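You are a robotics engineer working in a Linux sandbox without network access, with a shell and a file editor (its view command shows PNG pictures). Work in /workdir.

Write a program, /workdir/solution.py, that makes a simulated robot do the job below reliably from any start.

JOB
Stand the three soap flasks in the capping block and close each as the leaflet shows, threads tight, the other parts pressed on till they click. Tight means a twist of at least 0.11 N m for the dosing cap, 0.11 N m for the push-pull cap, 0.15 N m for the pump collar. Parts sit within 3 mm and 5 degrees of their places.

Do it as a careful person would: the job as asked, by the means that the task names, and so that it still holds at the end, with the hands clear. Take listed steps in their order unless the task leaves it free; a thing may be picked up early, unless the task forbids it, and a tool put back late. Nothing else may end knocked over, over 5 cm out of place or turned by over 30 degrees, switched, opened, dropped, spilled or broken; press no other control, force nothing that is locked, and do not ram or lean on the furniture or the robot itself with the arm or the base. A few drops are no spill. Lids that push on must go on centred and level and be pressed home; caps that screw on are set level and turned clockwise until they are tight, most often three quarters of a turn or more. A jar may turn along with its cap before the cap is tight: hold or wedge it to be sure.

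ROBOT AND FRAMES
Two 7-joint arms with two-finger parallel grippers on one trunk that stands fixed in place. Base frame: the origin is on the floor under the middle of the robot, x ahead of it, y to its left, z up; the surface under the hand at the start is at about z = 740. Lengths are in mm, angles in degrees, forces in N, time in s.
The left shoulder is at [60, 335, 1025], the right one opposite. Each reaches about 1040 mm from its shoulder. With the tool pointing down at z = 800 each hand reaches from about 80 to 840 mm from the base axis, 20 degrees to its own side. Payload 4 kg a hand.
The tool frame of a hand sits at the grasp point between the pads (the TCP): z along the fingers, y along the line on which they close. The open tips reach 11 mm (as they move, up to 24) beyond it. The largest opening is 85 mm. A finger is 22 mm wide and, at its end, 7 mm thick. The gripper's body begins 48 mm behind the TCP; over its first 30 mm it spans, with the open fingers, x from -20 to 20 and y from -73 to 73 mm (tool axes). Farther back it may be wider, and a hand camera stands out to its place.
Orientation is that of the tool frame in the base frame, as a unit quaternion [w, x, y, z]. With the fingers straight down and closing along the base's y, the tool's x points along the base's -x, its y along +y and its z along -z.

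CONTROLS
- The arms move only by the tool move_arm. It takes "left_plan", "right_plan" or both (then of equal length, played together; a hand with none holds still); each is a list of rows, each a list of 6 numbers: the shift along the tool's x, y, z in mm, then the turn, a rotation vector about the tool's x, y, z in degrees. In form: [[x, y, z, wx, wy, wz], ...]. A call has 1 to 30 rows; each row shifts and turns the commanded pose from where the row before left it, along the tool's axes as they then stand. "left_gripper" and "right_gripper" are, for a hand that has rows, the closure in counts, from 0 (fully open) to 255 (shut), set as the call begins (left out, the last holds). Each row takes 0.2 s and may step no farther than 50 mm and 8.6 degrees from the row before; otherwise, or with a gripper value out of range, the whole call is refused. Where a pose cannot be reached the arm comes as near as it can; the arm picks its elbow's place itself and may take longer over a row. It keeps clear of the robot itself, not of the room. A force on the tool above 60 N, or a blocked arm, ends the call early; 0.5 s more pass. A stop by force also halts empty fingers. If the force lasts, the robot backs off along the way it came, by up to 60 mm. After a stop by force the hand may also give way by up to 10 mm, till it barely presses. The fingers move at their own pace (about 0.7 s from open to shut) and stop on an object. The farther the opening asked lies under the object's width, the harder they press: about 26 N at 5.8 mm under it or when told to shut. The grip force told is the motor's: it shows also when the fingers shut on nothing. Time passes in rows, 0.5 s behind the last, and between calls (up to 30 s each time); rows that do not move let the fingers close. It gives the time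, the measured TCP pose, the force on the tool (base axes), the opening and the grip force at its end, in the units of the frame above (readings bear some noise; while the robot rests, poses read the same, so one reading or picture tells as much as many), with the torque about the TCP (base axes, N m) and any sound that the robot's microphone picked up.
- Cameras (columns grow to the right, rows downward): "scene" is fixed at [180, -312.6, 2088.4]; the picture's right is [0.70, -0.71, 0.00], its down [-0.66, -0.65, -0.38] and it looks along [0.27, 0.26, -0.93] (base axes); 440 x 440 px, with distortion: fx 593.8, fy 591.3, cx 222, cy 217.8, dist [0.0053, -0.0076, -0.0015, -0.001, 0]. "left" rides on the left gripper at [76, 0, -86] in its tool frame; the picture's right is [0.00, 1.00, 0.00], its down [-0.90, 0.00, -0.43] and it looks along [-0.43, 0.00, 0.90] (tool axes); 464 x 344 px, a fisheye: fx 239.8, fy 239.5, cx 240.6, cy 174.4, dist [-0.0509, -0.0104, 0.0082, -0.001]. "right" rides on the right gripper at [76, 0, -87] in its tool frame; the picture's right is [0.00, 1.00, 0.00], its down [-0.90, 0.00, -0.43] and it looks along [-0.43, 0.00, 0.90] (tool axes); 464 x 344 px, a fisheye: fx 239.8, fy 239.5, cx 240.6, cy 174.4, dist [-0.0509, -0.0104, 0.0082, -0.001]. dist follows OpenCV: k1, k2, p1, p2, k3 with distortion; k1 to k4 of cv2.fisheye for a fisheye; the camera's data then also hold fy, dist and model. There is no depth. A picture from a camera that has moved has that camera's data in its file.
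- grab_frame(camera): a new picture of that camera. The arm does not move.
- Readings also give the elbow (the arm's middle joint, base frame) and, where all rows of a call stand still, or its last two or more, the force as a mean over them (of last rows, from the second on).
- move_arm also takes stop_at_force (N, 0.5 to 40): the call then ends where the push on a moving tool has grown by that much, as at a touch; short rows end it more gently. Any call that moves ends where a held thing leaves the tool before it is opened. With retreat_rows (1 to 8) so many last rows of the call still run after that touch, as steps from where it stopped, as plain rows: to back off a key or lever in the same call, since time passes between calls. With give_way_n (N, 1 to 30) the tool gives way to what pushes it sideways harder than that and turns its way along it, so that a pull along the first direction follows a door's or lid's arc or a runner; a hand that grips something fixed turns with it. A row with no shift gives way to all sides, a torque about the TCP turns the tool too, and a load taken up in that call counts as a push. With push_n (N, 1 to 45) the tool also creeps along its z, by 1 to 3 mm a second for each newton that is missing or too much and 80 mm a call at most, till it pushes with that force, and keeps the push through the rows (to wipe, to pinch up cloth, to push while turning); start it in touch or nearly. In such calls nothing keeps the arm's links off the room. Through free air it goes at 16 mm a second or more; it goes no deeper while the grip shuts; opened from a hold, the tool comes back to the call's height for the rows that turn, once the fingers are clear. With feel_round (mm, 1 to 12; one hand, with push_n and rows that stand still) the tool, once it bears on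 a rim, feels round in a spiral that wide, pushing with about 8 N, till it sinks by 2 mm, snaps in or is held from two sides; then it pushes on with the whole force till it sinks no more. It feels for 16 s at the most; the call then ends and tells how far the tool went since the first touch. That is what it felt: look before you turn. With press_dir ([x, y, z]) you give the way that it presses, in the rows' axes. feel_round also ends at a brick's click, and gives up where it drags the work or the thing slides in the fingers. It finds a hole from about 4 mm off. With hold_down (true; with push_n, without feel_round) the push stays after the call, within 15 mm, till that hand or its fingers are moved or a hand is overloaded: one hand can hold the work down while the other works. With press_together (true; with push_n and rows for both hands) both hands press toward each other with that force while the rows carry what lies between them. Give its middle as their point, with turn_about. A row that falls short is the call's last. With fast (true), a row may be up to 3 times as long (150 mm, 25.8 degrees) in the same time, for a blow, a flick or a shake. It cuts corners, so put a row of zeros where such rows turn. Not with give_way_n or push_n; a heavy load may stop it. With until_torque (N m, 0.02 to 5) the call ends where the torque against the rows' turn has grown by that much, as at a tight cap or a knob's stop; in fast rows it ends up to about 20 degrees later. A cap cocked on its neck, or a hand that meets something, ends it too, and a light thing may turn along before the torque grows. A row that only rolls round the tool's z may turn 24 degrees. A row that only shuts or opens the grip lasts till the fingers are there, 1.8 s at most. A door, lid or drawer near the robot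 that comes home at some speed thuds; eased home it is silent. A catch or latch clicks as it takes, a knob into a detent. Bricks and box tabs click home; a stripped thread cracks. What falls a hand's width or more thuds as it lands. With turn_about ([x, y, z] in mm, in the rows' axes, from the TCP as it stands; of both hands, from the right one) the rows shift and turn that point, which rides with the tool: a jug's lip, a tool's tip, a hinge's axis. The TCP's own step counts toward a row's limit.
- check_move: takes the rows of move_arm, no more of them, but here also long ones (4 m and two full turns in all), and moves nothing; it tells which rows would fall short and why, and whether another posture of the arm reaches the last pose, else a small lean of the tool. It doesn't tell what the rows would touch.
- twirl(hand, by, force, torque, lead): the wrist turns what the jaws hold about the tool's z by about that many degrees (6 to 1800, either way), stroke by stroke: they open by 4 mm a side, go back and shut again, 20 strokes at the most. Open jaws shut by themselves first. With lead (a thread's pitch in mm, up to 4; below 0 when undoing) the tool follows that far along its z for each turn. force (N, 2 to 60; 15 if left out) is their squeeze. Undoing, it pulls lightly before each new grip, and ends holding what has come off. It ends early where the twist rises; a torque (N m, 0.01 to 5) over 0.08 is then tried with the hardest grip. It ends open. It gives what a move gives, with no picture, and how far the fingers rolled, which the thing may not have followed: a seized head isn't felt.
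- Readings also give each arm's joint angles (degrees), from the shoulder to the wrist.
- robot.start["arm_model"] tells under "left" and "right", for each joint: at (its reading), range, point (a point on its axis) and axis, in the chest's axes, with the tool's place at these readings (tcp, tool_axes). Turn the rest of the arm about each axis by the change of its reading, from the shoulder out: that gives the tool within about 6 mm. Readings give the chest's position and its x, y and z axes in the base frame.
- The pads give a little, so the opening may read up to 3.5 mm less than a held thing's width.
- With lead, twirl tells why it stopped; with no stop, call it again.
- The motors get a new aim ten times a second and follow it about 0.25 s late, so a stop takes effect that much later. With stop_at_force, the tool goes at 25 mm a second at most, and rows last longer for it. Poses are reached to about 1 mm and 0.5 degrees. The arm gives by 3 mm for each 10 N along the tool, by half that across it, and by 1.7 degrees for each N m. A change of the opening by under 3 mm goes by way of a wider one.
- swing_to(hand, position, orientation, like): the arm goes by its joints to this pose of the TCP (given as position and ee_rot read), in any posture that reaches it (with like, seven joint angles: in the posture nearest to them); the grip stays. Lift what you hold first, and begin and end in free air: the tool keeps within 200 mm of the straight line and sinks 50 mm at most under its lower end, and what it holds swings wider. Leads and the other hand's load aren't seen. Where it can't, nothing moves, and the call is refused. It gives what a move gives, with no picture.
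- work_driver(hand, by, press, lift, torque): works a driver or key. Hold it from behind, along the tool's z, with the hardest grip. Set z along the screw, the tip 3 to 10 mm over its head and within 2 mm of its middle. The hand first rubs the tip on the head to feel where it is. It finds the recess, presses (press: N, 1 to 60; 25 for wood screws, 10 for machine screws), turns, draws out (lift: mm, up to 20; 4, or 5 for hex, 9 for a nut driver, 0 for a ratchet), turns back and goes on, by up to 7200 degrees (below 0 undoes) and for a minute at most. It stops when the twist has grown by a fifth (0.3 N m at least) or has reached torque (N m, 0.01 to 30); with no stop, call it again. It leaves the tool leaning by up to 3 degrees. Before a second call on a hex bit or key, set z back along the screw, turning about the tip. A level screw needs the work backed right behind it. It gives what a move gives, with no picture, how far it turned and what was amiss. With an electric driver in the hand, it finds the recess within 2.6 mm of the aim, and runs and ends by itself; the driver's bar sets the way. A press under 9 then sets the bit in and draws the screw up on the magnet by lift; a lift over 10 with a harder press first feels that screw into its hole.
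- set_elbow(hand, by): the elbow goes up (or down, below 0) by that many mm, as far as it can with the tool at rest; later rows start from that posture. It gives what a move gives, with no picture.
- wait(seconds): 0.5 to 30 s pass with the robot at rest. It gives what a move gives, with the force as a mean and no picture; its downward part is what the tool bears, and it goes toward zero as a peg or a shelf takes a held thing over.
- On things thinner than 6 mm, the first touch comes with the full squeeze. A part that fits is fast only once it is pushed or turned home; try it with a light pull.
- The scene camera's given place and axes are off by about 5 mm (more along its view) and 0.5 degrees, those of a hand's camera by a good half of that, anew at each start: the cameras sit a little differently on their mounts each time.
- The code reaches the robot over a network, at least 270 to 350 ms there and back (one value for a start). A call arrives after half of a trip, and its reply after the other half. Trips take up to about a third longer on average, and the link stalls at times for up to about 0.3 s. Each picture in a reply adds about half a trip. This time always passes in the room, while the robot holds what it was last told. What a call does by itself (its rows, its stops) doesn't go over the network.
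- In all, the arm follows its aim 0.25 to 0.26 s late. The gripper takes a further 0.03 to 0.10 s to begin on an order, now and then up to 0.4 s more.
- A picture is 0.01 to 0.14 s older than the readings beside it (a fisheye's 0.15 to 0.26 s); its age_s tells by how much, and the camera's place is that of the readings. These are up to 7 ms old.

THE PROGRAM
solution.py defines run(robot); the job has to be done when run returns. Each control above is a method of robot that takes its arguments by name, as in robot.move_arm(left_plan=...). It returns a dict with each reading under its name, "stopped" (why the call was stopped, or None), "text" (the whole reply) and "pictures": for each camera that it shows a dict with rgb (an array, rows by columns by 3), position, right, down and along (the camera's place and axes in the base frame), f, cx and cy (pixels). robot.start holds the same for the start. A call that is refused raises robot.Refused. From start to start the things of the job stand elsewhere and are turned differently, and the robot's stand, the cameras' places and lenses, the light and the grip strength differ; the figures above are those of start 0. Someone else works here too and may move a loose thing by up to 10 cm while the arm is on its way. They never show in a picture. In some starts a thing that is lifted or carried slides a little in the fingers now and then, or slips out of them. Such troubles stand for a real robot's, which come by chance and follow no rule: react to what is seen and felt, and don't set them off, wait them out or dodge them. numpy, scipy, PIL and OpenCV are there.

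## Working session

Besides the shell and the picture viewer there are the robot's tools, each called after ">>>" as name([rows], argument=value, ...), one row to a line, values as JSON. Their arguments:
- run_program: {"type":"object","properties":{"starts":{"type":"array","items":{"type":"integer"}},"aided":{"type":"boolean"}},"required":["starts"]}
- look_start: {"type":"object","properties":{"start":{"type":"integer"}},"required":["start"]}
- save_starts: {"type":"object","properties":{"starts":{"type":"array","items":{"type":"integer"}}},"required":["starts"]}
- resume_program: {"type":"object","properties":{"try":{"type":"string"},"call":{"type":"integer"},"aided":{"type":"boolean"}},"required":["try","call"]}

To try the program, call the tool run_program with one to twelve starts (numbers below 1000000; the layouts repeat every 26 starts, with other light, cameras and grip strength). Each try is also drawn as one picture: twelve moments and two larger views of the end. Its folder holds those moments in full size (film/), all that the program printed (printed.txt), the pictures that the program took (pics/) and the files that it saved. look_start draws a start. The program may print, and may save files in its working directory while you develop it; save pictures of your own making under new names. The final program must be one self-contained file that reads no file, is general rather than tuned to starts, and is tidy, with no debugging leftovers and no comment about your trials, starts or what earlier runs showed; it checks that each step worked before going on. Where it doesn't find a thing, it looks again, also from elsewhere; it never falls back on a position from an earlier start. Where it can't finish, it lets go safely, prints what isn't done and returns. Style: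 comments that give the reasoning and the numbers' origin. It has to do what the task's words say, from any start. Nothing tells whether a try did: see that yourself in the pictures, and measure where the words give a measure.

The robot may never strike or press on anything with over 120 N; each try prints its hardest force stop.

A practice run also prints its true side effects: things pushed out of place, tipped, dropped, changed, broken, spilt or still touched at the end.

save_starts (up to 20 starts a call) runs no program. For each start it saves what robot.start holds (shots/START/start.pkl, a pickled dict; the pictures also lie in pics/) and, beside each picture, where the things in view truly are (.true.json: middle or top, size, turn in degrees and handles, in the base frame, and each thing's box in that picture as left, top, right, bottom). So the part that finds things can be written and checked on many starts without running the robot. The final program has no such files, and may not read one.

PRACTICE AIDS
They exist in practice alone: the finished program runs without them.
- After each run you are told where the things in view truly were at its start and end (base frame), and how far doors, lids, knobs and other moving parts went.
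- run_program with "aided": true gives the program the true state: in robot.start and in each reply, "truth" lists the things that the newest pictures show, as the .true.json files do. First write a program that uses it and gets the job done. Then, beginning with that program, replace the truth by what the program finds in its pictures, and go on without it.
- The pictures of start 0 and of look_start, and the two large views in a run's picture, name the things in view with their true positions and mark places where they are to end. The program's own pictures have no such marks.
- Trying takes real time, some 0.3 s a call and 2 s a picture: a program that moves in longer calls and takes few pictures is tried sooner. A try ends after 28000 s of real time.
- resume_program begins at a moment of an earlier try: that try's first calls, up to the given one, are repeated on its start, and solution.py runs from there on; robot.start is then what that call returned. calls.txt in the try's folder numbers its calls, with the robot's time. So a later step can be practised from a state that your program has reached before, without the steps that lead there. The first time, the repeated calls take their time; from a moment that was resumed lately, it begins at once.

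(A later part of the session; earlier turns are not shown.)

```bash
cd /workdir; cat src/a_head.py src/b_things.py src/c_vision.py
```

```text
"""Stand three soap flasks in the capping block and close them as the leaflet shows.

Lengths are in mm, angles in degrees, forces in N, torques in N m.
"""
from functools import lru_cache
from itertools import permutations, product, takewhile

import cv2
import numpy as np
from scipy.spatial.transform import Rotation

# ---------------------------------------------------------------- geometry

UP = np.array([0.0, 0.0, 1.0])
EYE = np.eye(3)
DOWN = np.diag([-1.0, 1.0, -1.0])  # fingers down, closing along the base's y


def turn(vector):
    """Rotation matrix of a rotation vector in degrees."""
    return cv2.Rodrigues(np.radians(np.array(vector, float)))[0]


def turn_vector(R):
    return Rotation.from_matrix(R).as_rotvec(degrees=True)


def yawed(angle):
    return turn([0, 0, angle])


def tool(yaw, lean=0.0):
    """Hand pointing down. With yaw 0 its camera is on the robot's side; lean > 0 lifts the camera."""
    return yawed(yaw) @ turn([0, lean, 0]) @ DOWN


def unit(v):
    return v / (np.sqrt(np.einsum('...i,...i', v, v))[..., None] + 1e-12)


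def wrap(angle):
    return (np.asarray(angle) + 180) % 360 - 180


def heading(v):
    return float(np.degrees(np.arctan2(v[1], v[0])))


def angle_between(a, b):
    return float(np.degrees(np.arccos(np.clip(unit(a) @ unit(b), -1, 1))))


def ramp(x, zero, one):
    return np.clip((x - zero) / (one - zero), 0, 1)


def corners(low, high):
    return np.array([[x, y, z] for x in (low[0], high[0]) for y in (low[1], high[1]) for z in (low[2], high[2])], float)


def box_distance(X, low, high):
    gaps = [np.maximum(a - X[..., i], X[..., i] - b) for i, (a, b) in enumerate(zip(low, high))]
    return np.sqrt(sum(np.maximum(gap, 0) ** 2 for gap in gaps)) + np.minimum(np.maximum.reduce(gaps), 0)


# ---------------------------------------------------------------- the things

TABLE = 740.0  # height of the bench top, from the task


class Shape:
    """A solid as a union of convex pieces. Its origin is the middle of its base, z is its axis."""

    def __init__(self, colour, pieces, under=()):
        self.colour = colour
        self.upper = pieces  # while it stands, the pieces under these are shaded, clear or in a holder
        self.pieces = [*pieces, *under]
        self.points = np.vstack(self.pieces)
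        self.bounds = self.points.min(0), self.points.max(0)
        self.piece_bounds = [(piece.min(0), piece.max(0)) for piece in self.pieces]
        self.height = self.points[:, 2].max()
        self.heart = UP * (np.vstack(pieces)[:, 2].min() + self.height) / 2
        self.radius = np.hypot(self.points[:, 0], self.points[:, 1]).max()
        self.girth = self.points[:, 1].max()  # the radius, leaving out a spout


def rings(*sections, at=(0, 0)):
    """Convex piece spanned by circles, each given as (height, radius)."""
    a = np.radians(np.arange(0, 360, 15))
    return np.vstack([np.c_[at[0] + r * np.cos(a), at[1] + r * np.sin(a), np.full(len(a), h)] for h, r in sections])


def ovals(*sections):
    """Convex piece spanned by superellipses, each given as (height, half length, half width, exponent)."""
    a = np.radians(np.arange(5, 360, 10))
    c, s = np.cos(a), np.sin(a)
    return np.vstack([np.c_[x * np.sign(c) * np.abs(c) ** (2 / n), y * np.sign(s) * np.abs(s) ** (2 / n),
                            np.full(len(a), h)] for h, x, y, n in sections])


def flask_shape(colour, neck):
    body = ovals((10, 26, 16.3, 4.2), (85, 26, 16.8, 4.2), (94, 22.8, 16.8, 3), (103, neck, neck, 2))
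    return Shape(colour, [body, rings((103, neck), (120, neck))], [ovals((0, 26, 16.3, 4.2), (10, 26, 16.3, 4.2))])


# The sizes are measured from close pictures of the things, the heights on their seats by touch.
SPOUT = rings((0, 3), (31.5, 3)) @ turn([0, 90, 0]).T + [0, 0, 19.5]
SHAPES = {
    'blue flask': flask_shape('blue', 14.5),
    'green flask': flask_shape('green', 11),
    'pink flask': flask_shape('pink', 11.7),
    'insert': Shape('orange', [rings((0, 10.3), (9, 10.3)), rings((9, 13), (11, 13)), rings((11, 8), (27, 7))]),
    'dosing cap': Shape('red', [rings((0, 17.5), (38, 18), (40, 16))]),
    'push-pull cap': Shape('yellow', [rings((0, 15.3), (16.5, 15.3)), rings((16, 10.5), (21, 10.5)),
                                      rings((21, 4.3), (36, 4.3))]),
    'nozzle': Shape('navy', [rings((0, 8.6), (16.5, 9.2), (18, 7.8))]),
    'dust cover': Shape('mint', [rings((12, 13.4), (27, 13.4), (29, 12))], [rings((0, 13.8), (12, 13.8))]),
    'collar': Shape('black', [rings((0, 16.5), (16.5, 16.5), (18, 15))]),
    'pump head': Shape('white', [rings((17.5, 12.5), (24, 12.5)), SPOUT], [rings((0, 7.3), (17.5, 7.3))]),
    'pump': Shape('white', [rings((85, 12.5), (87, 12.5)), rings((87, 7), (102, 7)), rings((102, 4), (116, 4))],
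                  [rings((0, 2.5), (55, 2.5)), rings((55, 7), (85, 7))]),
    'tube': Shape('black', [rings((0, 10), (88, 10))]),
    'ring': Shape('black', [rings((0, 16.5), (12, 16.5))]),
    'peg': Shape('black', [rings((0, 4), (16, 4))]),
    'board': Shape('wood', [corners((-105, -100, 0), (105, 100, 10))]),
    'block': Shape('block', [corners((-34.7, -126.5, 0), (36.7, 126.5, 36))]),
    'leaflet': Shape('paper', [np.array([[x, y, z] for y in (-210, 210) for x, z in ((6, 0), (146, 265))], float)]),
}
# From close above, the collar's glossy top is as grey as the bench, so only its bore shows; the cover's wall pales.
FROM_ABOVE = {'collar': ('bore', [rings((18, 7.5))]), 'dust cover': ('mint', [rings((25, 13.4), (27, 13.4), (29, 12))])}
PITCH, POCKET_FLOOR = 84.2, 8.0  # spacing of the block's pockets, and their floor over the bench
ON_BOARD = {'tube': (68, -62, 10), 'peg': (0, -62, 10), 'ring': (-66, 62, 10)}
SHEET = np.array([-0.883, 0, 0.469])  # the leaflet's normal: it leans back by 28 degrees
# Cups have the same outline either way up. For each: two radii between which its closed end is flat, and
# how uneven that ring may look: twice as much as a flat end does in close views, half as much as a hollow one.
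CUPS = {'dosing cap': (4, 15, 0.55), 'nozzle': (3, 7, 0.6), 'dust cover': (3, 12, 0.22), 'collar': (9.5, 14, 0.6)}
FLASKS = ('blue flask', 'green flask', 'pink flask')
PARTS = ('insert', 'dosing cap', 'push-pull cap', 'nozzle', 'dust cover', 'collar', 'pump head')
# The leaflet's steps after the flasks, in its order. For each part: its flask, and the height of its base
# over the flask's base where it stops if it misses, where it rests when set on, and where it ends.
SEATS = {'insert': ('blue flask', 120, 113, 111), 'dosing cap': ('blue flask', 120, 112, 106),
         'push-pull cap': ('green flask', 120, 111, 105), 'nozzle': ('green flask', 141, 138, 128),
         'dust cover': ('green flask', 146, 126, 123), 'pump': ('pink flask', 120, 35, 35),
         'collar': ('pink flask', 122, 113, 107), 'pump head': ('pink flask', 151, 148, 139)}
ORDER = FLASKS + tuple(SEATS)


class Thing:
    def __init__(self, name, p, R=EYE):
        self.name, self.shape = name, SHAPES[name]
        self.p, self.R = np.array(p, float), np.array(R, float)
        self.match = 0.0  # how well its outline agreed with the pictures, 0 to 1

    def moved(self, p=None, R=None):
        return Thing(self.name, self.p if p is None else p, self.R if R is None else R)

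    def nudged(self, change):
        """Shifted by the first three numbers and turned about its middle by the last three."""
        Q, middle = turn(change[3:]), self.middle
        return self.moved(middle + change[:3] + Q @ (self.p - middle), Q @ self.R)

    def at(self, local):
        return np.asarray(local, float) @ self.R.T + self.p

    @property
    def middle(self):
        return self.at([0, 0, self.shape.height / 2])

    @property
    def heart(self):
        """The middle of what shows best."""
        return self.at(self.shape.heart if self.tilt < 45 else self.shape.points.mean(0))

    @property
    def tilt(self):
        return angle_between(self.R[:, 2], UP)

    @property
    def bottom(self):
        return self.at(self.shape.points)[:, 2].min()

    @property
    def top(self):
        return self.at(self.shape.points)[:, 2].max()

    def resting(self, floor):
        return self.moved(self.p + UP * (floor - self.bottom))

    def appearance(self, sight):
        """The colour and the pieces by which it is known at the end of this line of sight."""
        if self.name in FROM_ABOVE and unit(sight) @ self.R[:, 2] < -0.8 and np.linalg.norm(sight) < 220 and self.tilt < 15:
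            return FROM_ABOVE[self.name]
        whole = self.tilt > 45 or (self.name == 'dust cover' and self.p[2] > TABLE + 100)
        return self.shape.colour, self.shape.pieces if whole else self.shape.upper

    def distance(self, X):
        """Signed distance of the points X from the thing's hull."""
        L, shape = (X - self.p) @ self.R, self.shape
        if self.name == 'leaflet':
            # Its foot plate and prop fill the space behind it.
            return np.maximum(box_distance(L, (0, -210, 0), (193, 210, 265)), L @ SHEET)
        if self.name == 'block':
            solid = np.minimum(box_distance(L, *shape.bounds), box_distance(L, (-14, -150, 0), (14, 150, 8)))
            L = L - np.clip(np.round(L[..., 1:2] / PITCH), -1, 1) * [0, PITCH, 0]
            return np.maximum(solid, -box_distance(L, (-17.7, -27, POCKET_FLOOR), (17.7, 27, 200)))
        if self.name == 'board':
            return box_distance(L, *shape.bounds)
        nearest, r = np.inf, np.hypot(L[..., 0], L[..., 1])
        for low, high in shape.piece_bounds:
            if abs(low[0] + high[1]) < 0.01:  # a round piece
                piece = box_distance(np.stack([r, L[..., 2]], -1), (-high[0], low[2]), (high[0], high[2]))
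            else:
                piece = box_distance(L, low, high)
            nearest = np.minimum(nearest, piece)
        return nearest


# ---------------------------------------------------------------- pictures

def tip_reach(opening):
    """How far the fingertips stand beyond the TCP; the linkage draws them back as it opens."""
    return float(np.interp(opening, [18, 32, 45, 58, 72, 85], [24, 23.3, 22, 19.7, 16.2, 11]))


def finger_boxes(opening):
    """Pad, backing and knuckle of both fingers, as (low, high) corners in the tool frame."""
    w, tip = opening / 2, tip_reach(opening)
    right = [((-11, w, tip - 38), (11, w + 7.5, tip)),
             ((-11, w, tip - 40), (11, w + 13, tip - 7)),
             ((-15, w, tip - 58), (15, w + 30, tip - 38))]
    return right + [((a[0], -b[1], a[2]), (b[0], -a[1], b[2])) for a, b in right]


# Hue, its tolerance and the saturation at the rim of each plastic, once the bench is balanced to grey.
COLOURS = {'blue': (216, 16, 0.14), 'green': (125, 13, 0.13), 'pink': (334, 19, 0.12),
           'orange': (21, 7, 0.50), 'red': (357, 9, 0.40), 'yellow': (47, 8, 0.48),
           'navy': (220, 18, 0.30), 'mint': (146, 11, 0.20), 'wood': (32, 9, 0.25)}


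class Camera:
    """A hand's camera: its lens, its colour cast and the correction of its mounting."""

    def __init__(self, picture):
        self.focal = np.array([picture['f'], picture['fy']])
        self.centre = np.array([picture['cx'], picture['cy']])
        self.dist = np.array(picture['dist'], float)
        self.cast = np.ones(3)
        self.mount = np.zeros(6)  # shift and turn in the camera's own axes
        rows, columns = picture['rgb'].shape[:2]
        uv = (np.dstack(np.meshgrid(np.arange(columns), np.arange(rows))) - self.centre) / self.focal
        radius = np.linalg.norm(uv, axis=2)
        angles = np.linspace(0, 1.5, 300)
        off_axis = np.interp(radius, self.bent(angles), angles)
        self.rays = np.dstack([unit(uv) * np.sin(off_axis)[..., None], np.cos(off_axis)])
        self.lit = radius < 1.0  # the fisheye's corners are black

    def bent(self, angle):
        return angle * np.polyval(np.r_[self.dist[::-1], 1], angle ** 2)

    def pixels(self, local):
        angle = np.minimum(np.arctan2(np.hypot(local[..., 0], local[..., 1]), local[..., 2]), 1.4)
        return self.centre + self.focal * unit(local[..., :2]) * self.bent(angle)[..., None]


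class View:
    """One picture of a hand's camera, with the pose and the opening that the hand had."""

    def __init__(self, camera, picture, hand_p, hand_R, opening):
        self.camera, self.rgb = camera, picture['rgb'].astype(np.float32)
        self.given_p = np.array(picture['position'], float)
        self.given_R = np.c_[picture['right'], picture['down'], picture['along']]
        self.hand_p, self.hand_R, self.opening = hand_p, hand_R, opening
        self.maps = {}
        self.clear = camera.lit & ~self.gripper_mask()

    def pose(self, mount=None):
        mount = self.camera.mount if mount is None else mount
        return self.given_p + self.given_R @ mount[:3], self.given_R @ turn(mount[3:])

    def pixels(self, X):
        p, R = self.pose()
        return self.camera.pixels((X - p) @ R)

    def gripper_mask(self):
        # 1.5 mm of margin for the mounting error; the linkage runs from the knuckles to the palm.
        boxes = [corners(np.subtract(a, 1.5), np.add(b, 1.5)) for a, b in finger_boxes(self.opening)]
        w, z = self.opening / 2, tip_reach(self.opening) - 42
        for side in (1, -1):
            knuckle, root = corners((-21, w - 8, z - 10), (21, w + 32, z)), corners((-21, 0, -85), (21, 76, -62))
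            boxes.append(np.vstack([knuckle, root]) * [1, side, 1])
        boxes.append(corners((-38, -40, -105), (38, 40, -68)))
        mask = np.zeros(self.rgb.shape[:2], np.uint8)
        for box in boxes:
            # Midpoints too, since the fisheye bends straight edges.
            points = ((box[:, None] + box[None]) / 2).reshape(-1, 3) @ self.hand_R.T + self.hand_p
            cv2.fillConvexPoly(mask, cv2.convexHull(self.pixels(points).round().astype(np.int32)), 1)
        return mask > 0

    def covered_by(self, leaflet):
        """The pixels that show the leaflet, whose drawings have the parts' own colours."""
        if 'leaflet' not in self.maps:
            eye, R = self.pose()
            eye, rays = (eye - leaflet.p) @ leaflet.R, self.camera.rays @ (R.T @ leaflet.R)
            reach = -(eye @ SHEET) / np.minimum(rays @ SHEET, -1e-6)
            hit = eye + rays * reach[..., None]
            self.maps['leaflet'] = (np.abs(hit[..., 1]) < 212) & (hit[..., 2] > 0) & (hit[..., 2] < 268)
        return self.maps['leaflet']

    def sample(self, image, X):
        """The image's values where the points X appear, and whether they are in plain sight."""
        u, v = np.moveaxis(self.pixels(X).round().astype(int), -1, 0)
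        rows, columns = self.clear.shape
        inside = (u >= 0) & (u < columns) & (v >= 0) & (v < rows)
        u, v = np.clip(u, 0, columns - 1), np.clip(v, 0, rows - 1)
        return image[v, u], inside & self.clear[v, u]

    def likeness(self, colour):
        """For each pixel, from 0 to 1: how much it looks like that colour."""
        if 'hsv' not in self.maps:
            self.maps['hsv'] = cv2.split(cv2.cvtColor(self.rgb / self.camera.cast.astype(np.float32), cv2.COLOR_RGB2HSV))
        if colour not in self.maps:
            hue, saturation, value = self.maps['hsv']
            if colour in COLOURS:
                middle, tolerance, rim = COLOURS[colour]
                like = ramp(180 - np.abs(np.abs(hue - middle) - 180), 1.3 * tolerance, 0.7 * tolerance)
                like *= ramp(saturation, rim - 0.1, rim + 0.1) * ramp(value, 15, 30)
            elif colour == 'block':
                like = ramp(saturation, 0.15, 0.35)
            elif colour == 'bore':
                like = ramp(value / (cv2.morphologyEx(value, cv2.MORPH_CLOSE, np.ones((31, 31))) + 1), 0.7, 0.4)
            elif colour == 'paper':
                level, ok = self.sample(value, bench_plane(TABLE)[10:-30:3, 35:-30:3])
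                # Sunlit bench and walls are bright too, but only the leaflet has thin dark lines all over.
                paper = cv2.morphologyEx(value, cv2.MORPH_CLOSE, np.ones((7, 7))) + 1
                like = ramp(paper / np.median(level[ok]), 1.0, 1.25) * ramp(saturation, 0.35, 0.25)
                lines = cv2.blur(ramp(1 - value / paper, 0.1, 0.2) * like * self.clear, (41, 41))
                like *= ramp(lines, 0.01, 0.03)
            elif colour == 'black':
                # Black and white are told against their surroundings, as the arm's shadow halves the brightness.
                ratio = value / self.surroundings(value)
                like = ramp(ratio, 0.75, 0.45) * ramp(saturation * ratio, 0.3, 0.2)
            else:
                white = value * (1 - saturation)
                level = np.minimum(self.surroundings(value), 1.2 * self.surroundings(white))
                like = ramp(white / level, 1.1, 1.35) * ramp(saturation, 0.25, 0.12)
            self.maps[colour] = like.astype(np.float32)
        return self.maps[colour]

    def surroundings(self, value):
        small = np.where(self.clear, value, np.median(value[self.clear]))[::4, ::4]
        small = cv2.medianBlur(np.clip(small, 1, 255).astype(np.uint8), 21)
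        return cv2.resize(small, value.shape[::-1]).astype(np.float32)


BENCH_X, BENCH_Y, CELL = np.arange(280, 1080, 4.0), np.arange(-600, 680, 4.0), 4.0


def bench_plane(z):
    return np.stack(np.broadcast_arrays(BENCH_X[:, None], BENCH_Y[None], z), -1).astype(float)


def balance(camera, views):
    """The bench is grey and fills most of the survey, so its median colour is the camera's cast."""
    seen = [view.sample(view.rgb, bench_plane(TABLE)[10:-30:3, 35:-30:3]) for view in views]
    colours = np.vstack([rgb[ok] for rgb, ok in seen]) + 1
    camera.cast = np.median(colours / colours.mean(1, keepdims=True), 0)


def vote(views, colour, z, leaflet=None):
    """Map of the bench at height z: the share of the views that show the colour there."""
    plane = bench_plane(z)
    total, count = 0.0, 0.5
    for view in views:
        like, ok = view.sample(view.likeness(colour), plane)
        if leaflet is not None:
            ok &= ~view.sample(view.covered_by(leaflet), plane)[0]
        total, count = total + like * ok, count + ok
    return (total / count).astype(np.float32)


def peaks(score, count, apart):
    score, found = score.copy(), []
    for _ in range(count):
        i, j = np.unravel_index(np.argmax(score), score.shape)
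        found.append((float(score[i, j]), np.array([BENCH_X[i], BENCH_Y[j]])))
        cv2.circle(score, (int(j), int(i)), int(apart / CELL), -9, -1)
    return found


def slab_score(votes, half_x, half_y, yaw, shift=0.0, behind=True, border=16):
    """Mean vote within a turned rectangle less the mean vote in a border round it."""
    n = int((np.hypot(half_x + abs(shift), half_y) + border) / CELL) + 1
    grid = np.stack(np.broadcast_arrays(*np.ogrid[-n:n + 1, -n:n + 1], 0), -1) * CELL @ yawed(yaw)
    outside = np.maximum(np.abs(grid[..., 0] - shift) - half_x, np.abs(grid[..., 1]) - half_y)
    inner, outer = outside <= 0, (outside > 0) & (outside <= border)
    if not behind:
        outer &= grid[..., 0] < shift + half_x
    return cv2.filter2D(votes, -1, inner / inner.sum() - outer / outer.sum(), borderType=cv2.BORDER_CONSTANT)


class Outline:
    """The pixels of one view that lie near a thing's outline, in mm on a plane through the thing."""

    def __init__(self, view, thing, softness, others=()):
        camera = view.camera
        self.view, (self.eye, R) = view, view.pose()
        colour, self.pieces = thing.appearance(thing.middle - self.eye)
        points = thing.at(np.vstack(self.pieces))
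        sight = points.mean(0) - self.eye
        self.range, along = np.linalg.norm(sight), unit(sight)
        across = unit(np.cross(R[:, 1], along))
        self.axes = np.c_[across, np.cross(along, across), along]
        self.pixel = self.range / camera.focal[0]
        self.soft = max(softness, 0.7 * self.pixel)
        self.usable = False
        if np.min(unit(points - self.eye) @ along) < 0.3 or along @ R[:, 2] < 0.45:
            return
        uv = view.pixels(np.vstack([points, (points + points[::-1]) / 2]))
        margin = 5 * self.soft / self.pixel + 0.1 * np.ptp(uv, axis=0).max()
        low, high = np.maximum(uv.min(0) - margin, 0).astype(int), np.maximum(uv.max(0) + margin, 0).astype(int)
        stride = int(1 + np.sqrt(np.prod(high - low) / 8000))
        window = np.s_[low[1]:high[1]:stride, low[0]:high[0]:stride]
        clear, like = view.clear[window], view.likeness(colour)[window]
        if colour in COLOURS:  # where glare has burnt the colour out, a pixel tells nothing
            clear = clear & ((view.rgb[window].max(2) < 240) | (like > 0.5))
        rays, like = camera.rays[window][clear] @ R.T, like[clear]
        self.xy = self.flat(rays)
        distance = self.distance(thing)
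        band = np.flatnonzero(np.abs(distance) < 4 * self.soft)
        if len(band) > 500:
            band = band[np.linspace(0, len(band) - 1, 500).astype(int)]
        steps, extent = np.arange(self.range - 4, 40, -5.0)[:70], np.abs(self.xy[band]).max(initial=0) * 1.4
        for other in others:
            near = steps[other.distance(self.eye + along * steps[:, None]) < extent]
            if len(near) and len(band):
                band = band[other.distance(self.eye + rays[band] * near[:, None, None]).min(0) > 1.5]
        self.xy, self.like, distance = self.xy[band], like[band], distance[band]
        if len(band) < 25:
            return
        # Only an outline that is seen on at least half of its round tells where the thing is.
        sectors = (np.arctan2(self.xy[:, 1], self.xy[:, 0]) * 6 / np.pi // 1)[distance > 0]
        self.share = len(set(sectors)) / 12
        self.usable = self.share >= 0.5 and np.sum(distance < 0) > 8

    def flat(self, directions):
        local = directions @ self.axes
        return local[:, :2] * (self.range / np.maximum(local[:, 2:], 1e-3))

    def distance(self, thing):
        """Signed distance of the pixels from the thing's silhouette."""
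        nearest = np.inf
        for piece in self.pieces:
            points = self.flat(thing.at(piece) - self.eye)
            hull = points[cv2.convexHull(points.astype(np.float32), returnPoints=False)[:, 0]]
            normals = unit(np.roll(hull, -1, 0) - hull)[:, ::-1] * [1, -1]
            nearest = np.minimum(nearest, (normals @ self.xy.T - np.sum(normals * hull, 1)[:, None]).max(0))
        return nearest

    def residual(self, thing, grown=0.0):
        cover = 0.5 - 0.5 * np.tanh((self.distance(thing) - grown * self.pixel) / (2 * self.soft))
        # This weight makes one view worth about a third of a pixel, on the scale of the priors.
        return (cover - self.like) * np.sqrt(500 * self.share / len(cover))

    def match(self, thing):
        """The colour's share just inside the outline less its share just outside."""
        distance = self.distance(thing)
        inside, outside = distance < -0.5 * self.soft, distance > 0.5 * self.soft
        return self.like[inside].mean() - self.like[outside].mean() if inside.any() and outside.any() else 0.0


def fit(thing, views, spread, others=(), softness=(2.0, 0.0), floor=None):
    """Move the thing till its outline agrees with the views.

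    spread: how far it may plausibly shift along and turn about the base's axes; 0 holds it fast.
    floor: the height that it has to rest on.
    """
    spread = np.array(spread, float)
    free = np.flatnonzero(spread)

    def placed(x):
        change = np.zeros(6)
        change[free] = x[:-1]
        return thing.nudged(change) if floor is None else thing.nudged(change).resting(floor)

    # The last unknown is how much blur and the colour threshold swell the outline, in pixels.
    x, scale, outlines = np.zeros(len(free) + 1), np.r_[spread[free], 0.3], []
    for soft in softness:
        outlines = [o for o in (Outline(view, placed(x), soft, others) for view in views) if o.usable]
        if not outlines:
            return thing.moved()

        def residual(x):
            guess = placed(x)
            return np.concatenate([o.residual(guess, x[-1]) for o in outlines] + [x / scale])

        for _ in range(8):
            r = residual(x)
            J = np.stack([(residual(x + step) - r) / 0.1 for step in 0.1 * np.eye(len(x))], 1)
            step = -np.linalg.solve(J.T @ J, J.T @ r)
            x = x + step * min(1, 8 / (np.abs(step).max() + 1e-9))
            if np.abs(step).max() < 0.05 + 0.1 * soft:
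                break
    return judged(placed(x), views, others)


def judged(thing, views, others=(), soft=1.2):
    """The thing with its match filled in. The shapes are true to about a millimetre, hence the softness."""
    outlines = [o for o in (Outline(view, thing, soft, others) for view in views) if o.usable]
    thing.match = float(sum(o.match(thing) * o.share for o in outlines) / (sum(o.share for o in outlines) + 0.1))
    return thing


def calibrate(things, views, softness, others=(), spread=(10, 10, 0, 0, 0, 10)):
    """Correct the cameras' mountings, and the things' places with them, till all views agree."""
    cameras = list({id(view.camera): view.camera for view in views}.values())
    size = 6 * (len(cameras) + len(things))
    # The mountings are off by about 3 mm and 0.3 degrees, says the task.
    scale = np.r_[np.tile([3, 3, 3, 0.4, 0.4, 0.4], len(cameras)), np.tile(np.maximum(spread, 1e-3), len(things))]
    for soft in softness:
        H, g = np.diag(scale ** -2.0), np.zeros(size)
        g[:6 * len(cameras)] = np.concatenate([camera.mount for camera in cameras])
        g /= scale ** 2
        for i, thing in enumerate(things):
            screens = [other for other in others if other is not thing and other.name != 'board'
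                       and other.distance(thing.middle) < 150]
            for view in views:
                outline = Outline(view, thing, soft, screens)
                if not outline.usable:
                    continue
                r = outline.residual(thing)
                J = np.stack([outline.residual(thing.nudged(step)) - r for step in 0.1 * np.eye(6)], 1) / 0.1
                swell = (outline.residual(thing, 0.1) - r) / 0.1
                swell /= np.sqrt(swell @ swell + 1)
                J, r = J - np.outer(swell, swell @ J), r - swell * (swell @ r)
                # A camera that shifts or turns sees what it would see if the thing moved the other way.
                eye, R = view.pose()
                link, j, k = np.zeros((6, size)), 6 * cameras.index(view.camera), 6 * (len(cameras) + i)
                link[:3, j:j + 3] = link[3:, j + 3:j + 6] = -R
                link[:3, j + 3:j + 6] = np.radians(np.cross(thing.middle - eye, R.T).T)
                link[:, k:k + 6] = np.eye(6)
                weight = (0.02 + max(outline.match(thing), 0)) ** 2
                H += weight * link.T @ (J.T @ J) @ link
                g += weight * link.T @ (J.T @ r)
        step = -np.linalg.solve(H, g).reshape(-1, 6)
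        for camera, change in zip(cameras, step):
            camera.mount = camera.mount + change
        for thing, change in zip(things, step[len(cameras):]):
            better = thing.nudged(change)
            thing.p, thing.R = better.p, better.R
```

```bash
cd /workdir; cat src/d_scene.py
```

```text
# ---------------------------------------------------------------- finding the things

SIDE_WALL, BACK_WALL = 600, 480  # from the block, which is bolted to the bench, to the walls on both sides and behind it
SHIFTING, TURNING, LEANING = (15, 15, 0, 0, 0, 0), (15, 15, 0, 0, 0, 30), (5, 5, 0, 12, 12, 20)  # spreads for fit
# How a thing rests on its side, as (tilt, turn about its axis); this follows from its profile.
LYING = {'insert': ((109, 0), (73, 0)), 'push-pull cap': ((90, 0), (119, 0)), 'pump': ((83, 0),),
         'pump head': ((73, 73), (73, -73)), **dict.fromkeys(FLASKS, ((90, 90), (90, 0))), **dict.fromkeys(CUPS, ((90, 0),))}
# A thing matches its outline by 0.5 to 0.9, in deep shade by 0.3; a place without it by less than that.
SEEN, FOUND = 0.35, 0.25


def best_of(things):
    return max(things, key=lambda thing: thing.match)


def nearest(views, thing, count=6):
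    """The closest of the views that have the thing in sight."""
    seeing = [view for view in views if view.sample(view.clear, thing.middle)[1]]
    return sorted(seeing, key=lambda view: np.linalg.norm(view.given_p - thing.middle))[:count]


class Scene:
    """What is known of the bench: every thing's last seen pose."""

    def __init__(self):
        self.things = {}
        self.pockets = {}  # flask name -> offset of its pocket along the block
        self.mounted = []  # names of the things that are on their seats
        self.set_down = set()  # names of the things that are known only from where the hand let them go

    def __getitem__(self, name):
        return self.things[name]

    def __setitem__(self, name, thing):
        self.things[name] = thing

    def others(self, *names):
        return [thing for name, thing in self.things.items() if name not in names]

    def screens(self, thing):
        """Things near enough to hide a part of this one. The board only ever lies under it."""
        return [other for other in self.others(thing.name, 'board') if other.distance(thing.middle) < 150]

    def floor(self, xy):
        """Height of what a small thing would stand on at this place."""
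        heights = np.arange(TABLE + 40, TABLE, -0.5)
        column = np.c_[np.tile(xy[:2], (len(heights), 1)), heights]
        solid = np.min([self[name].distance(column) for name in ('block', 'board')], 0) <= 0
        return heights[solid].max() if solid.any() else TABLE

    def floors(self, spot, radius):
        """The heights of all that lies within the radius round the spot."""
        return sorted({self.floor(spot + yawed(a) @ [r, 0, 0]) for r, a in [(0, 0), *product([radius], range(0, 360, 45))]})

    def top_under(self, thing):
        """Height of the highest thing that this one is in or over."""
        column = np.linspace(np.r_[thing.middle[:2], TABLE], thing.middle, 30)
        return max([TABLE] + [other.top for other in self.others(thing.name, 'leaflet')
                              if other.distance(column).min() < thing.shape.radius])

    def wall_distance(self, X):
        x, y, _ = self['block'].p
        return np.minimum(SIDE_WALL - np.abs(X[..., 1] - y), BACK_WALL - (X[..., 0] - x))

    def copy(self, *without):
        scene = Scene()
        scene.things = {thing.name: thing for thing in self.others(*without)}
        scene.pockets, scene.mounted = self.pockets, list(self.mounted)
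        return scene

    def loose(self):
        return [self[name] for name in FLASKS + PARTS if name in self.things and name not in self.mounted]

    def seat(self, name):
        """The pose in which the thing is to end."""
        block = self['block']
        if name in FLASKS:
            return Thing(name, block.at([0, self.pockets[name], POCKET_FLOOR]), block.R @ yawed(90))
        flask, _, _, home = SEATS[name]
        return Thing(name, self[flask].p + UP * home, block.R @ yawed(180))

    @property
    def next(self):
        return next((name for name in ORDER if name not in self.mounted), None)

    def on_seat(self, name):
        """Whether the thing is on its seat, if perhaps not yet pressed or screwed down."""
        off = self[name].p - self.seat(name).p
        return name == self.next and self[name].tilt < 4 and np.hypot(*off[:2]) < 4 and -3 < off[2] < 13

    def over_seat(self, name):
        """Whether the part is on top of its flask, however askew."""
        return name in SEATS and np.linalg.norm(self[name].middle - self.seat(name).middle) < 25 and self[name].top > TABLE + 120

    def entry(self, name):
        """How far over its seat the thing has to be to clear all that is under it."""
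        seat = self.seat(name)
        under = [self[other] for other in self.stack(seat)[1:]] + [self['block']]
        return max(thing.p[2] + thing.shape.height for thing in under) - seat.p[2]

    def stack(self, thing):
        """Names of the thing and of all that is mounted on the same axis."""
        return [thing.name] + [name for name in self.mounted if np.linalg.norm((self[name].p - thing.p)[:2]) < 20]

    def gap(self, X, radius, skip=()):
        """The least distance between these spheres and the room or the things, but for those to skip."""
        # Heights are known well and fingers have to come close to the bench, so those gaps count fourfold.
        under = X[:, 2] - radius
        gaps = [4 * (under.min() - TABLE), np.min(self.wall_distance(X) - radius) - 8]
        for thing in self.others(*skip):
            x, y, z = thing.middle
            size = thing.shape.radius + thing.shape.height / 2 + 35
            near = np.flatnonzero(under < z + (size if thing.R[2, 2] < 0.99 else thing.shape.height / 2 + 35))
            near = near[np.hypot(X[near, 0] - x, X[near, 1] - y) < size + radius[near]]
            if len(near):
                gap = np.min(thing.distance(X[near]) - radius[near])
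                gaps.append(4 * gap if thing.name == 'board' else gap - 10 * (thing.name == 'leaflet'))
        return min(gaps)

    def aimed(self, views, thing):
        """A pump head that stands, turned to where the views show its spout. Any other thing comes back as it is.

        The spout adds too little to the outline, so it is sought as a white line between darker flanks.
        """
        if thing.name != 'pump head' or 45 < thing.tilt < 135:
            return thing
        yaws = np.arange(-180, 180, 3)
        lines = np.array([[[r, y, 19.5] for r in range(17, 31, 2)] for y in (0, -6.5, 6.5)])
        X = thing.at([lines @ yawed(yaw).T for yaw in yaws])
        total, count = 0.0, 0.3
        for view in views:
            like, ok = view.sample(view.likeness('white'), X)
            ok = np.all(ok & ~view.sample(view.covered_by(self['leaflet']), X)[0], 1)
            total, count = total + np.mean((like[:, 0] - like[:, 1:].max(1)) * ok, 1), count + ok.mean(1)
        ridge = sum(np.roll(total / count, shift) for shift in (-1, 0, 1)) / 3
        # A spout scores about 0.7, the stem or a pale neighbour 0.25 at most.
        return thing.moved(R=thing.R @ yawed(yaws[np.argmax(ridge)])) if ridge.max() > SEEN else thing

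    def track(self, name, views):
        """The thing as these views show it near its last pose, or None if it is not there."""
        was = self[name]
        # How a round thing is turned does not show while it stands, nor in a single view how a flask is.
        shows_turn = was.tilt > 4 or name == 'pump head' or (name in FLASKS and len(views) > 1)
        now = fit(self.aimed(views, was), views, TURNING if shows_turn else SHIFTING, self.screens(was), (3, 1.5, 0))
        near = np.linalg.norm(now.middle - was.middle) < 7 and np.linalg.norm(turn_vector(now.R @ was.R.T)) < 20
        return now if now.match > SEEN and near else None

    def vanished(self, view):
        """The loose things whose places lie near and in plain sight, yet show nothing of them."""
        outlines = [(thing, Outline(view, thing, 2, self.others(thing.name, 'board'))) for thing in self.loose()
                    if np.linalg.norm(thing.middle - view.given_p) < 450]
        return [thing for thing, outline in outlines if outline.usable and outline.share > 0.7 and outline.match(thing) < 0.05]

    def find_slab(self, views, name, votes):
        half_x, half_y, _ = SHAPES[name].bounds[1]
        _, xy, yaw = max((peaks(slab_score(votes, half_x, half_y, yaw), 1, 0)[0] + (yaw,) for yaw in range(-90, 90, 6)),
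                         key=lambda found: found[0])
        return fit(Thing(name, [*xy, TABLE], yawed(yaw)), views, TURNING, softness=(4, 2))

    def find_block(self, views):
        """The block, turned so that its labels face along its own -x, and the label of each pocket."""
        block = self.find_slab(views, 'block', vote(views, 'block', TABLE + 20))
        readings = []
        for side in (block, block.moved(R=block.R @ yawed(180))):
            facing = [view for view in views if (view.pose()[0] - side.p) @ side.R[:, 0] < -80]
            score = np.zeros((3, 3))
            for view in facing:
                for i, name in enumerate(FLASKS):
                    for j in range(3):
                        patch = side.at([[-34, (j - 1) * PITCH + y, z] for y in (-15, -5, 5, 15) for z in (14, 18, 22)])
                        like, ok = view.sample(view.likeness(SHAPES[name].colour), patch)
                        score[i, j] += np.mean(like * ok)
            order = max(permutations(range(3)), key=lambda order: score[range(3), order].sum())
            readings.append((score[range(3), order].sum(), side, order))
        strength, side, order = max(readings, key=lambda reading: reading[0])
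        side.match = block.match if strength > 1 else 0.0
        self.pockets = {name: (j - 1) * PITCH for name, j in zip(FLASKS, order)}
        return side

    def find_board(self, views):
        """The board is nearly square; the black tube and ring on it tell how it is turned."""
        votes = vote(views, 'wood', TABLE + 8) * (self['block'].distance(bench_plane(TABLE + 8)) > 20)
        board = self.find_slab(views, 'board', votes.astype(np.float32))

        def blackness(guess):
            tube = guess.at(np.array(ON_BOARD['tube']) + np.outer([10, 30, 50, 70], UP))
            return sum(np.sum(np.multiply(*view.sample(view.likeness('black'), tube))) for view in views)

        board = max((board.moved(R=board.R @ yawed(a)) for a in (0, 90, 180, 270)), key=blackness)
        return fit(board, views, TURNING, softness=(2, 0))

    def find_leaflet(self, views):
        """A bright sheet that rises from the bench, with bare bench before its foot."""
        votes = vote(views, 'paper', TABLE + 10)
        _, xy, yaw = max((peaks(slab_score(votes, 30, 210, yaw, shift=40, behind=False), 1, 0)[0] + (yaw,)
                          for yaw in range(-24, 25, 4)), key=lambda found: found[0])
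        return fit(Thing('leaflet', [*xy, TABLE], yawed(yaw)), views, TURNING, softness=(6, 3))

    def spots(self, views, name):
        """The places where the views agree best on a patch of the thing's colour and size."""
        shape = SHAPES[name]
        z, size = TABLE + 5 + 0.6 * min(shape.height, 40), 2.5 if name in FLASKS else 1
        votes, plane = vote(views, shape.colour, z, self['leaflet']), bench_plane(z)
        score = cv2.GaussianBlur(votes, (0, 0), 1.3 * size) - cv2.GaussianBlur(votes, (0, 0), 6 * size)
        for other in self.others(name, 'board'):
            # The black ring and tube look like the collar and the block's labels like the flasks: a wide berth for those.
            alike = other.shape.colour == shape.colour or (other.name == 'block' and name in FLASKS)
            score[other.distance(plane - UP * 10 * (other.name == 'ring')) < (10 if alike else 4)] = -1
        found = peaks(score, 3, 25 * size)
        return [np.r_[xy, z] for strength, xy in found if strength >= 0.4 * found[0][0]] or [np.r_[found[0][1], z]]

    def best_fit(self, views, name, spot, attitudes):
        """The best fit that starts from one of the attitudes, resting on anything that lies under the spot."""
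        guesses = [Thing(name, 2 * spot - Thing(name, spot, R).heart, R).resting(floor)
                   for floor in self.floors(spot, SHAPES[name].girth) for R in attitudes]
        views, screens = nearest(views, guesses[0]), self.screens(guesses[0])
        # Fitting is slow, so distant views, which cannot tell much anyway, get only the most promising guesses.
        if len(guesses) > 3 and np.linalg.norm(views[0].given_p - spot) > 260:
            guesses = sorted((judged(guess, views[:3], screens, 3) for guess in guesses), key=lambda guess: guess.match)[-3:]
        rough = best_of([fit(guess, views, TURNING, screens, (3, 1.5)) for guess in guesses])
        return fit(self.aimed(views, rough), views, TURNING, screens, (1.5, 0))

    def standing(self, views, name, spot):
        thing = self.best_fit(views, name, spot, [self['block'].R])  # square to the block, so that a grasp can be too
        if name in FLASKS:
            thing = self.best_fit(views, name, thing.heart, [yawed(yaw) for yaw in range(0, 180, 30)])
        return thing

    def fallen(self, views, name, spot):
        """The best fit on its side or on its head. A cup's outline does not tell its ends apart."""
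        yaws = range(0, 180 if name in CUPS else 360, 30)
        attitudes = [yawed(yaw) @ turn([0, tilt, 0]) @ yawed(roll) for yaw in yaws for tilt, roll in LYING[name]]
        fits = [self.best_fit(views, name, spot, attitudes)]
        if name in ('insert', 'dust cover', 'pump head'):  # these look different on their heads
            fits.append(self.best_fit(views, name, spot, [DOWN]))
        return best_of(fits)

    def settle(self, views, name, spots):
        """The thing's pose at the best of these spots. Standing is likelier, so lying has to fit clearly better."""
        if name == 'pump':
            return best_of([self.fallen(views, name, spot) for spot in spots])
        upright, spot = max(((self.standing(views, name, spot), spot) for spot in spots), key=lambda pair: pair[0].match)
        fallen = self.fallen(views, name, upright.heart if name in PARTS else spots[0])
        return fallen if fallen.match > upright.match + 0.06 else upright

    def find(self, views, name):
        """The thing's likeliest pose anywhere on the bench."""
        if name == 'pump':
            holder = Thing(name, self['tube'].p + 3 * UP)
            if judged(holder, nearest(views, holder), self.screens(holder), 2).match > 0.15:
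                holder.match = 1.0  # its place is known from the board, so a faint sight of it is enough
                return holder
        return self.settle(views, name, self.spots(views, name))

    def survey(self, views):
        self['block'] = self.find_block(views)
        self['leaflet'] = self.find_leaflet(views)
        self.set_board(self.find_board(views))
        for name in FLASKS + PARTS:
            self[name] = best_of([self.standing(views, name, spot) for spot in self.spots(views, name)])
        marks = [thing for thing in self.others('leaflet', *ON_BOARD) if thing.match > 0.2]
        calibrate(marks, views, (2.5, 1.5, 0), self.others())
        self.set_board(self['board'])
        for name in ORDER:
            self[name] = self.find(views, name)
        marks = [thing for thing in self.others('leaflet', 'pump', *ON_BOARD) if thing.tilt < 1]
        calibrate(marks, views, (0, 0), self.others())
        self.set_board(self['board'])

    def refresh(self, views, suspect):
        """Check every loose thing and find those anew that are gone, and the suspect. Returns their names."""
        names = [name for name in ORDER if name not in self.mounted]
        gone = [name for name in names if name == suspect or not self.track(name, nearest(views, self[name]))]
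        for name in gone:
            del self.things[name]
        for name in gone:
            self[name] = self.find(views, name)
        if self.next in gone:  # it may have fallen on to its seat
            seat = self.seat(self.next)
            seat = fit(self.aimed(views, seat), nearest(views, seat), (0, 0, 4, 0, 0, 30), self.screens(seat))
            if seat.match > max(self[self.next].match, SEEN):
                self[self.next] = seat
        self.set_down -= set(names)
        return gone

    def may_lean(self, thing):
        """Whether it is at a neighbour, or at a step that is low enough to prop it up."""
        reach = thing.shape.girth + 1
        return (np.any(np.diff(self.floors(thing.middle, reach)) < 2 * reach)
                or any(other.distance(thing.middle) < reach for other in self.others(thing.name, 'board', 'block')))

    def doubtful(self, thing):
        """Whether distant views are not enough to tell how the thing rests."""
        return thing.tilt > 1 or (thing.name != 'pump' and (thing.match < 0.5 or self.may_lean(thing)))

    def refine(self, name, views):
        """Tell from close views how the thing rests."""
        if self.over_seat(name):
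            self[name] = self.perched(views, name)
            return
        thing = self.settle(views, name, [self[name].heart])
        if self.may_lean(thing):
            floor = self.floors(thing.middle, thing.shape.girth + 1)[0]
            leaning = fit(thing, views, LEANING, self.screens(thing), (3, 1.5, 0), floor)
            if leaning.match > thing.match + 0.03 and angle_between(leaning.R[:, 2], thing.R[:, 2]) > 6:
                thing = leaning
        self[name] = self.right_way_round(views, thing) if name in CUPS else thing

    def perched(self, views, name):
        """The pose of a part on top of its flask: level, unless it fits clearly better askew."""
        seat = self.seat(name)
        screens = self.screens(seat)
        level = fit(self.aimed(views, seat.moved(seat.p + 3 * UP)), views, (2, 2, 6, 0, 0, 30), screens, (3, 1.5, 0))
        sides = [yawed(angle)[:, 0] for angle in range(0, 360, 30)]
        guesses = [level.nudged(np.r_[tilt * (side + 0.5 * UP) / 6, tilt * np.cross(UP, side)]) for side in sides for tilt in (20, 45)]
        guesses = sorted((judged(guess, views, screens, 2) for guess in guesses), key=lambda guess: guess.match)[-4:]
        askew = best_of([fit(guess, views, (8, 8, 8, 20, 20, 20), screens, (2, 1, 0)) for guess in guesses])
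        return askew if askew.match > level.match + 0.06 and askew.tilt > 10 else level

    def right_way_round(self, views, cup):
        """The cup with its axis running from its open end to its closed one."""
        inner, outer, limit = CUPS[cup.name]
        hollow = 0.0  # evidence that the end taken for the closed one is the open one
        for view in views:
            facing = unit(view.given_p - cup.middle) @ cup.R[:, 2]
            face = cup.at(rings(*[(cup.shape.height * (facing > 0), r) for r in np.linspace(inner, outer, 8)]))
            rgb, ok = view.sample(view.rgb / view.camera.cast + 8, face)  # the 8 keeps dark grain from counting
            lines = np.linspace(face[-24:], view.given_p, 40)[1:]
            if abs(facing) > 0.4 and ok.all() and all(other.distance(lines).min() > 0 for other in self.screens(cup)):
                low, high = np.percentile(np.log([rgb.max(1), rgb.min(1) / rgb.max(1)]), [10, 90], axis=1)
                hollow += np.sign(facing) * np.log(np.sum(high - low) / limit + 0.01)
        flipped = cup.nudged(np.r_[0, 0, 0, 180 * cup.R[:, 0]])
        flipped.match = cup.match
        return flipped if hollow > 0 else cup

    def set_board(self, board):
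        self['board'] = board
        for name, place in ON_BOARD.items():
            self[name] = Thing(name, board.at(place))
```

```bash
cd /workdir; cat src/e_arm.py
```

```text
# ---------------------------------------------------------------- the arms

class Trouble(Exception):
    """A step did not go as planned."""

    weight = 1  # how much of the patience for that step this uses up


class Impasse(Trouble):
    """Trying again is less likely to help, or not without risk."""

    weight = 3


def surface(low, high, spacing):
    """Points spread over the faces of a box."""
    grid = np.meshgrid(*[np.linspace(a, b, int(np.ceil((b - a) / spacing)) + 1) for a, b in zip(low, high)])
    X = np.stack(grid, -1).reshape(-1, 3)
    return X[box_distance(X, low, high) > -0.01]


# Motor, linkage, connector, camera and sensor module in the tool frame, from the task and from pictures.
PALM = np.vstack([rings(*[(z, 38) for z in range(-165, -84, 16)])] + [surface(low, high, 12) for low, high in (
    ((-20, -73, -85), (20, 73, -45)), ((-55, -20, -123), (-38, 20, -85)),
    ((38, -16, -118), (98, 16, -85)), ((35, -47, -175), (80, 47, -135)))])
UPPER_ARM, FOREARM, HAND = 420.8, 314.4, 309.7  # shoulder to elbow to wrist to TCP, from the arm model
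FARTHEST = 720  # shoulder to wrist; this leaves the elbow bent by 23 degrees, clear of the stretched pose
TRUNK = 220  # the wrist stays this far ahead of the trunk's axis
MIDDLE = 50  # the robot's stand varies, so the middle of the bench is taken to lie at this y
NEAREST_WALL = 500  # taken for the side walls till the block is found: the robot stands up to 100 mm off the middle
SAG = 12  # allowance for a held thing that has slid down in the fingers unnoticed
CAMERA = np.array([76.0, 0.0, -86.0])
STILL = [0.0] * 6


@lru_cache(None)
def finger_points(opening):
    return np.vstack([surface(low, high, 5.5) for low, high in finger_boxes(opening)])


def euler(R):
    """The angles about z, y and z that make up R."""
    return np.degrees([np.arctan2(R[1, 2], R[0, 2]), np.arccos(np.clip(R[2, 2], -1, 1)), np.arctan2(R[2, 1], -R[2, 0])])


def hand_for(held, thing):
    """Pose of the hand that puts the held thing, given in the tool frame, where `thing` is."""
    R = thing.R @ held.R.T
    return thing.p - R @ held.p, R


class Posture:
    def __init__(self, q, elbow, p, R):
        self.q, self.elbow, self.p, self.R = q, elbow, p, R
        self.wrist = p - HAND * R[:, 2]

    def spheres(self, opening, held=None):
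        """Centres and radii that cover the forearm, the hand and what it holds."""
        links = np.vstack([np.linspace(self.elbow, self.wrist, 7), np.linspace(self.wrist, self.p - 170 * self.R[:, 2], 4)])
        parts = [(finger_points(round(opening)), 0), (PALM, 6)]  # the palm's boxes are rough, hence their margin
        if held is not None:
            low, high = held.shape.bounds
            X = held.at(surface(low * [1, 1, 0], high, 12))
            parts += [(X, 0), (X - SAG * self.R[2], 0)]
        return (np.vstack([X @ self.R.T + self.p for X, _ in parts] + [links]),
                np.concatenate([np.full(len(X), radius) for X, radius in parts + [(links, 58)]]))


class Arm:
    """One arm: its kinematics, its readings, its moves and its camera."""

    def __init__(self, robot, name):
        self.robot, self.name, self.side = robot, name, 1 if name == 'left' else -1
        model, chest = robot.start['arm_model'][name], np.array(robot.start['chest position'])
        self.zero, self.limits = np.array(model['at']), np.array(model['range'])
        self.pivots, self.axes = chest + model['point'], unit(np.array(model['axis']))
        self.tcp, self.tool_axes = chest + model['tcp'], np.array(model['tool_axes']).T
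        self.shoulder = np.r_[self.pivots[0, :2], self.pivots[1, 2]]
        self.park = np.array([400.0, MIDDLE + 400 * self.side, 1070.0])  # beside the work, over the leaflet's height
        self.camera = None
        self.held = None  # the thing between the fingers, in the tool frame
        self.parked = False
        self.clicked = False  # whether a catch was heard to take since this was last reset
        self.shunned = []  # joint angles at which, or on the way to which, something went wrong
        self.read(robot.start)
        self.aim = self.p, self.R  # the commanded pose, from which rows count

    def chain(self, q):
        """Tool pose, and a point on each joint's axis and that axis, at the joint angles q."""
        R, shift, points, axes = EYE, np.zeros(3), [], []
        for pivot, axis, angle in zip(self.pivots, self.axes, q - self.zero):
            points.append(R @ pivot + shift)
            axes.append(R @ axis)
            R = R @ turn(axis * angle)
            shift = points[-1] - R @ pivot
        return R @ self.tcp + shift, R @ self.tool_axes, np.array(points), np.array(axes)

    def posture_at(self, q):
        p, R, points, _ = self.chain(q)
        return Posture(q, points[3], p, R)

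    def posture_for(self, p, R, wall=NEAREST_WALL):
        """An elbow-up posture that reaches the pose, or None. wall: how far out the wall on this arm's side is."""
        wrist = p - HAND * R[:, 2]
        line = wrist - self.shoulder
        span = np.linalg.norm(line)
        if not 280 < span < FARTHEST or wrist[0] < TRUNK:
            return None
        line /= span
        bend = np.degrees(np.arccos((span ** 2 - UPPER_ARM ** 2 - FOREARM ** 2) / (2 * UPPER_ARM * FOREARM)))
        rise = np.arccos((span ** 2 + UPPER_ARM ** 2 - FOREARM ** 2) / (2 * span * UPPER_ARM))
        up = unit(UP - line[2] * line)
        for swivel in (10, 25, -5, 40, -20):
            out = turn(line * self.side * swivel) @ up
            upper, hinge = np.cos(rise) * line + np.sin(rise) * out, np.cross(out, line)
            elbow, frame = self.shoulder + UPPER_ARM * upper, np.array([np.cross(hinge, upper), hinge, upper]).T
            q = np.r_[euler(frame), bend, euler((frame @ turn([0, bend, 0])).T @ R * [-1, -1, 1])]
            q *= [-self.side, 1, self.side, 1, self.side, 1, self.side]
            if abs(q[4]) > 100:  # the wrist bends the other way instead of twisting so far
                q[4:] = wrap(q[4:] * [1, -1, 1] + [180, 0, 180])
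            # Shoulder and wrist stay well off their straight poses, where the joints next to them would spin.
            if (self.side * elbow[1] < wall - 90 and q[1] > 6 and abs(q[5]) > 15 and abs(q[2]) < 100
                    and np.all(q > self.limits[:, 0] + 6) and np.all(q < self.limits[:, 1] - 6)):
                return Posture(q, elbow, p, R)
        return None

    def exact(self, posture):
        """The joint angles corrected for the small offsets between the links, which posture_for leaves out."""
        q = posture.q
        for _ in range(3):
            p, R, points, axes = self.chain(q)
            J = np.vstack([np.cross(axes, p - points).T, HAND * axes.T])
            error = np.r_[posture.p - p, HAND * np.radians(turn_vector(posture.R @ R.T))]
            q = q + np.degrees(J.T @ np.linalg.solve(J @ J.T + 4 * np.eye(6), error))
        return q

    def read(self, reply):
        self.p, self.q, self.force, self.torque = (
            np.array(reply[f'{self.name}_{key}'], float) for key in ('position', 'joint angles', 'contact_force', 'wrist_torque'))
        self.R = Rotation.from_quat(np.roll(reply[f'{self.name}_ee_rot'], -1)).as_matrix()
        self.opening = reply[f'{self.name}_gripper_width']
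        self.stopped = reply['stopped']
        self.clicked |= 'snap' in str(reply.get('heard', ''))

    def call(self, control, **arguments):
        """Every move goes through here, so that a held thing is missed as soon as it slips."""
        opening = self.opening
        self.read(getattr(self.robot, control)(**arguments))
        self.parked = False
        if self.stopped:
            self.aim = self.p, self.R
        if self.held is None:
            return
        # The thinnest thing is gripped at 14 mm, so fingers that are nearly shut are empty.
        if self.opening < 3 or 'left the tool' in str(self.stopped):
            name, self.held = self.held.name, None
            raise Trouble(f'the {name} slipped out of the fingers')
        if abs(self.opening - opening) > 3:
            # Assume the worst, that it hangs by its very top.
            slide = self.load().top - (self.p + tip_reach(self.opening) * self.R[:, 2])[2]
            self.held = self.held.moved(self.held.p - max(slide - 4, 0) * self.R[2])
            raise Trouble(f'the {self.held.name} slid so far that the fingers hold it by another part')

    def swing(self, posture, halvings=2):
        """Go by the joints; this ends more exactly than rows do. A refused swing is tried in two halves."""
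        aim, self.aim, q = self.aim, (posture.p, posture.R), self.exact(posture)
        try:
            self.call('swing_to', hand=self.name, position=posture.p.tolist(), like=q.tolist(),
                      orientation=np.roll(Rotation.from_matrix(posture.R).as_quat(), 1).tolist())
        except self.robot.Refused as refusal:
            self.aim = aim
            if not halvings:
                raise Trouble(f'the robot refused a swing ({refusal})')
            self.swing(self.posture_at((self.q + q) / 2), halvings - 1)
            self.swing(posture, halvings - 1)
        if self.stopped or np.linalg.norm(self.force) > 15:
            self.aim = self.p, self.R
            raise Impasse('the hand has run into something')

    def follow(self, poses, **options):
        """Go through the poses, one row each. Tells whether a guard ended the move early."""
        for first in range(0, len(poses), 30):
            rows = []
            for p, R in poses[first:first + 30]:
                rows.append(np.r_[(p - self.aim[0]) @ self.aim[1], turn_vector(self.aim[1].T @ R)].tolist())
                self.aim = p, R
            self.call('move_arm', **{f'{self.name}_plan': rows}, **options)
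            if self.stopped:
                return True
        return False

    def slide(self, *points, step=20.0, **options):
        """Go straight from point to point without turning."""
        poses = [self.aim]
        for p in points:
            count = int(np.linalg.norm(p - poses[-1][0]) / step) + 1
            poses += [(x, self.aim[1]) for x in np.linspace(poses[-1][0], p, count + 1)[1:]]
        return self.follow(poses[1:], **options)

    def rise(self, height):
        self.slide(self.aim[0] + UP * height)

    def set_opening(self, opening):
        counts = np.interp(opening, [0, 18, 31.9, 58.4, 85], [255, 200, 160, 80, 0])  # measured on the gripper
        self.call('move_arm', **{f'{self.name}_plan': [STILL], f'{self.name}_gripper': int(round(counts))})

    def bear_down(self, depth, force):
        """Go down by up to that depth, till the force has grown by that much; the harder the push, the slower.

        It is all one call of at most 30 rows, since the growth counts from the start of a call.
        """
        return self.slide(self.aim[0] - UP * depth, step=max(2 if force < 10 else 1.2, depth / 29), stop_at_force=force)

    def weigh(self):
        """What the hand bears. A single reading scatters by 0.5 N, so this is the mean over a second."""
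        return -self.robot.wait(seconds=1)[f'{self.name}_mean force'][2]

    def release(self, opening):
        self.held = None
        self.set_opening(opening)

    def load(self):
        """The held thing in the base frame."""
        return self.held.moved(self.p + self.R @ self.held.p, self.R @ self.held.R)

    def felt_at(self, height):
        """The held thing's base has been felt to be at this height, which tells how far it has slid."""
        self.held = self.held.moved(self.held.p + (height - self.load().p[2]) * self.R[2])

    def look(self):
        picture = self.robot.grab_frame(camera=self.name)['pictures'][self.name]
        self.camera = self.camera or Camera(picture)
        return View(self.camera, picture, self.p, self.R, self.opening)
```

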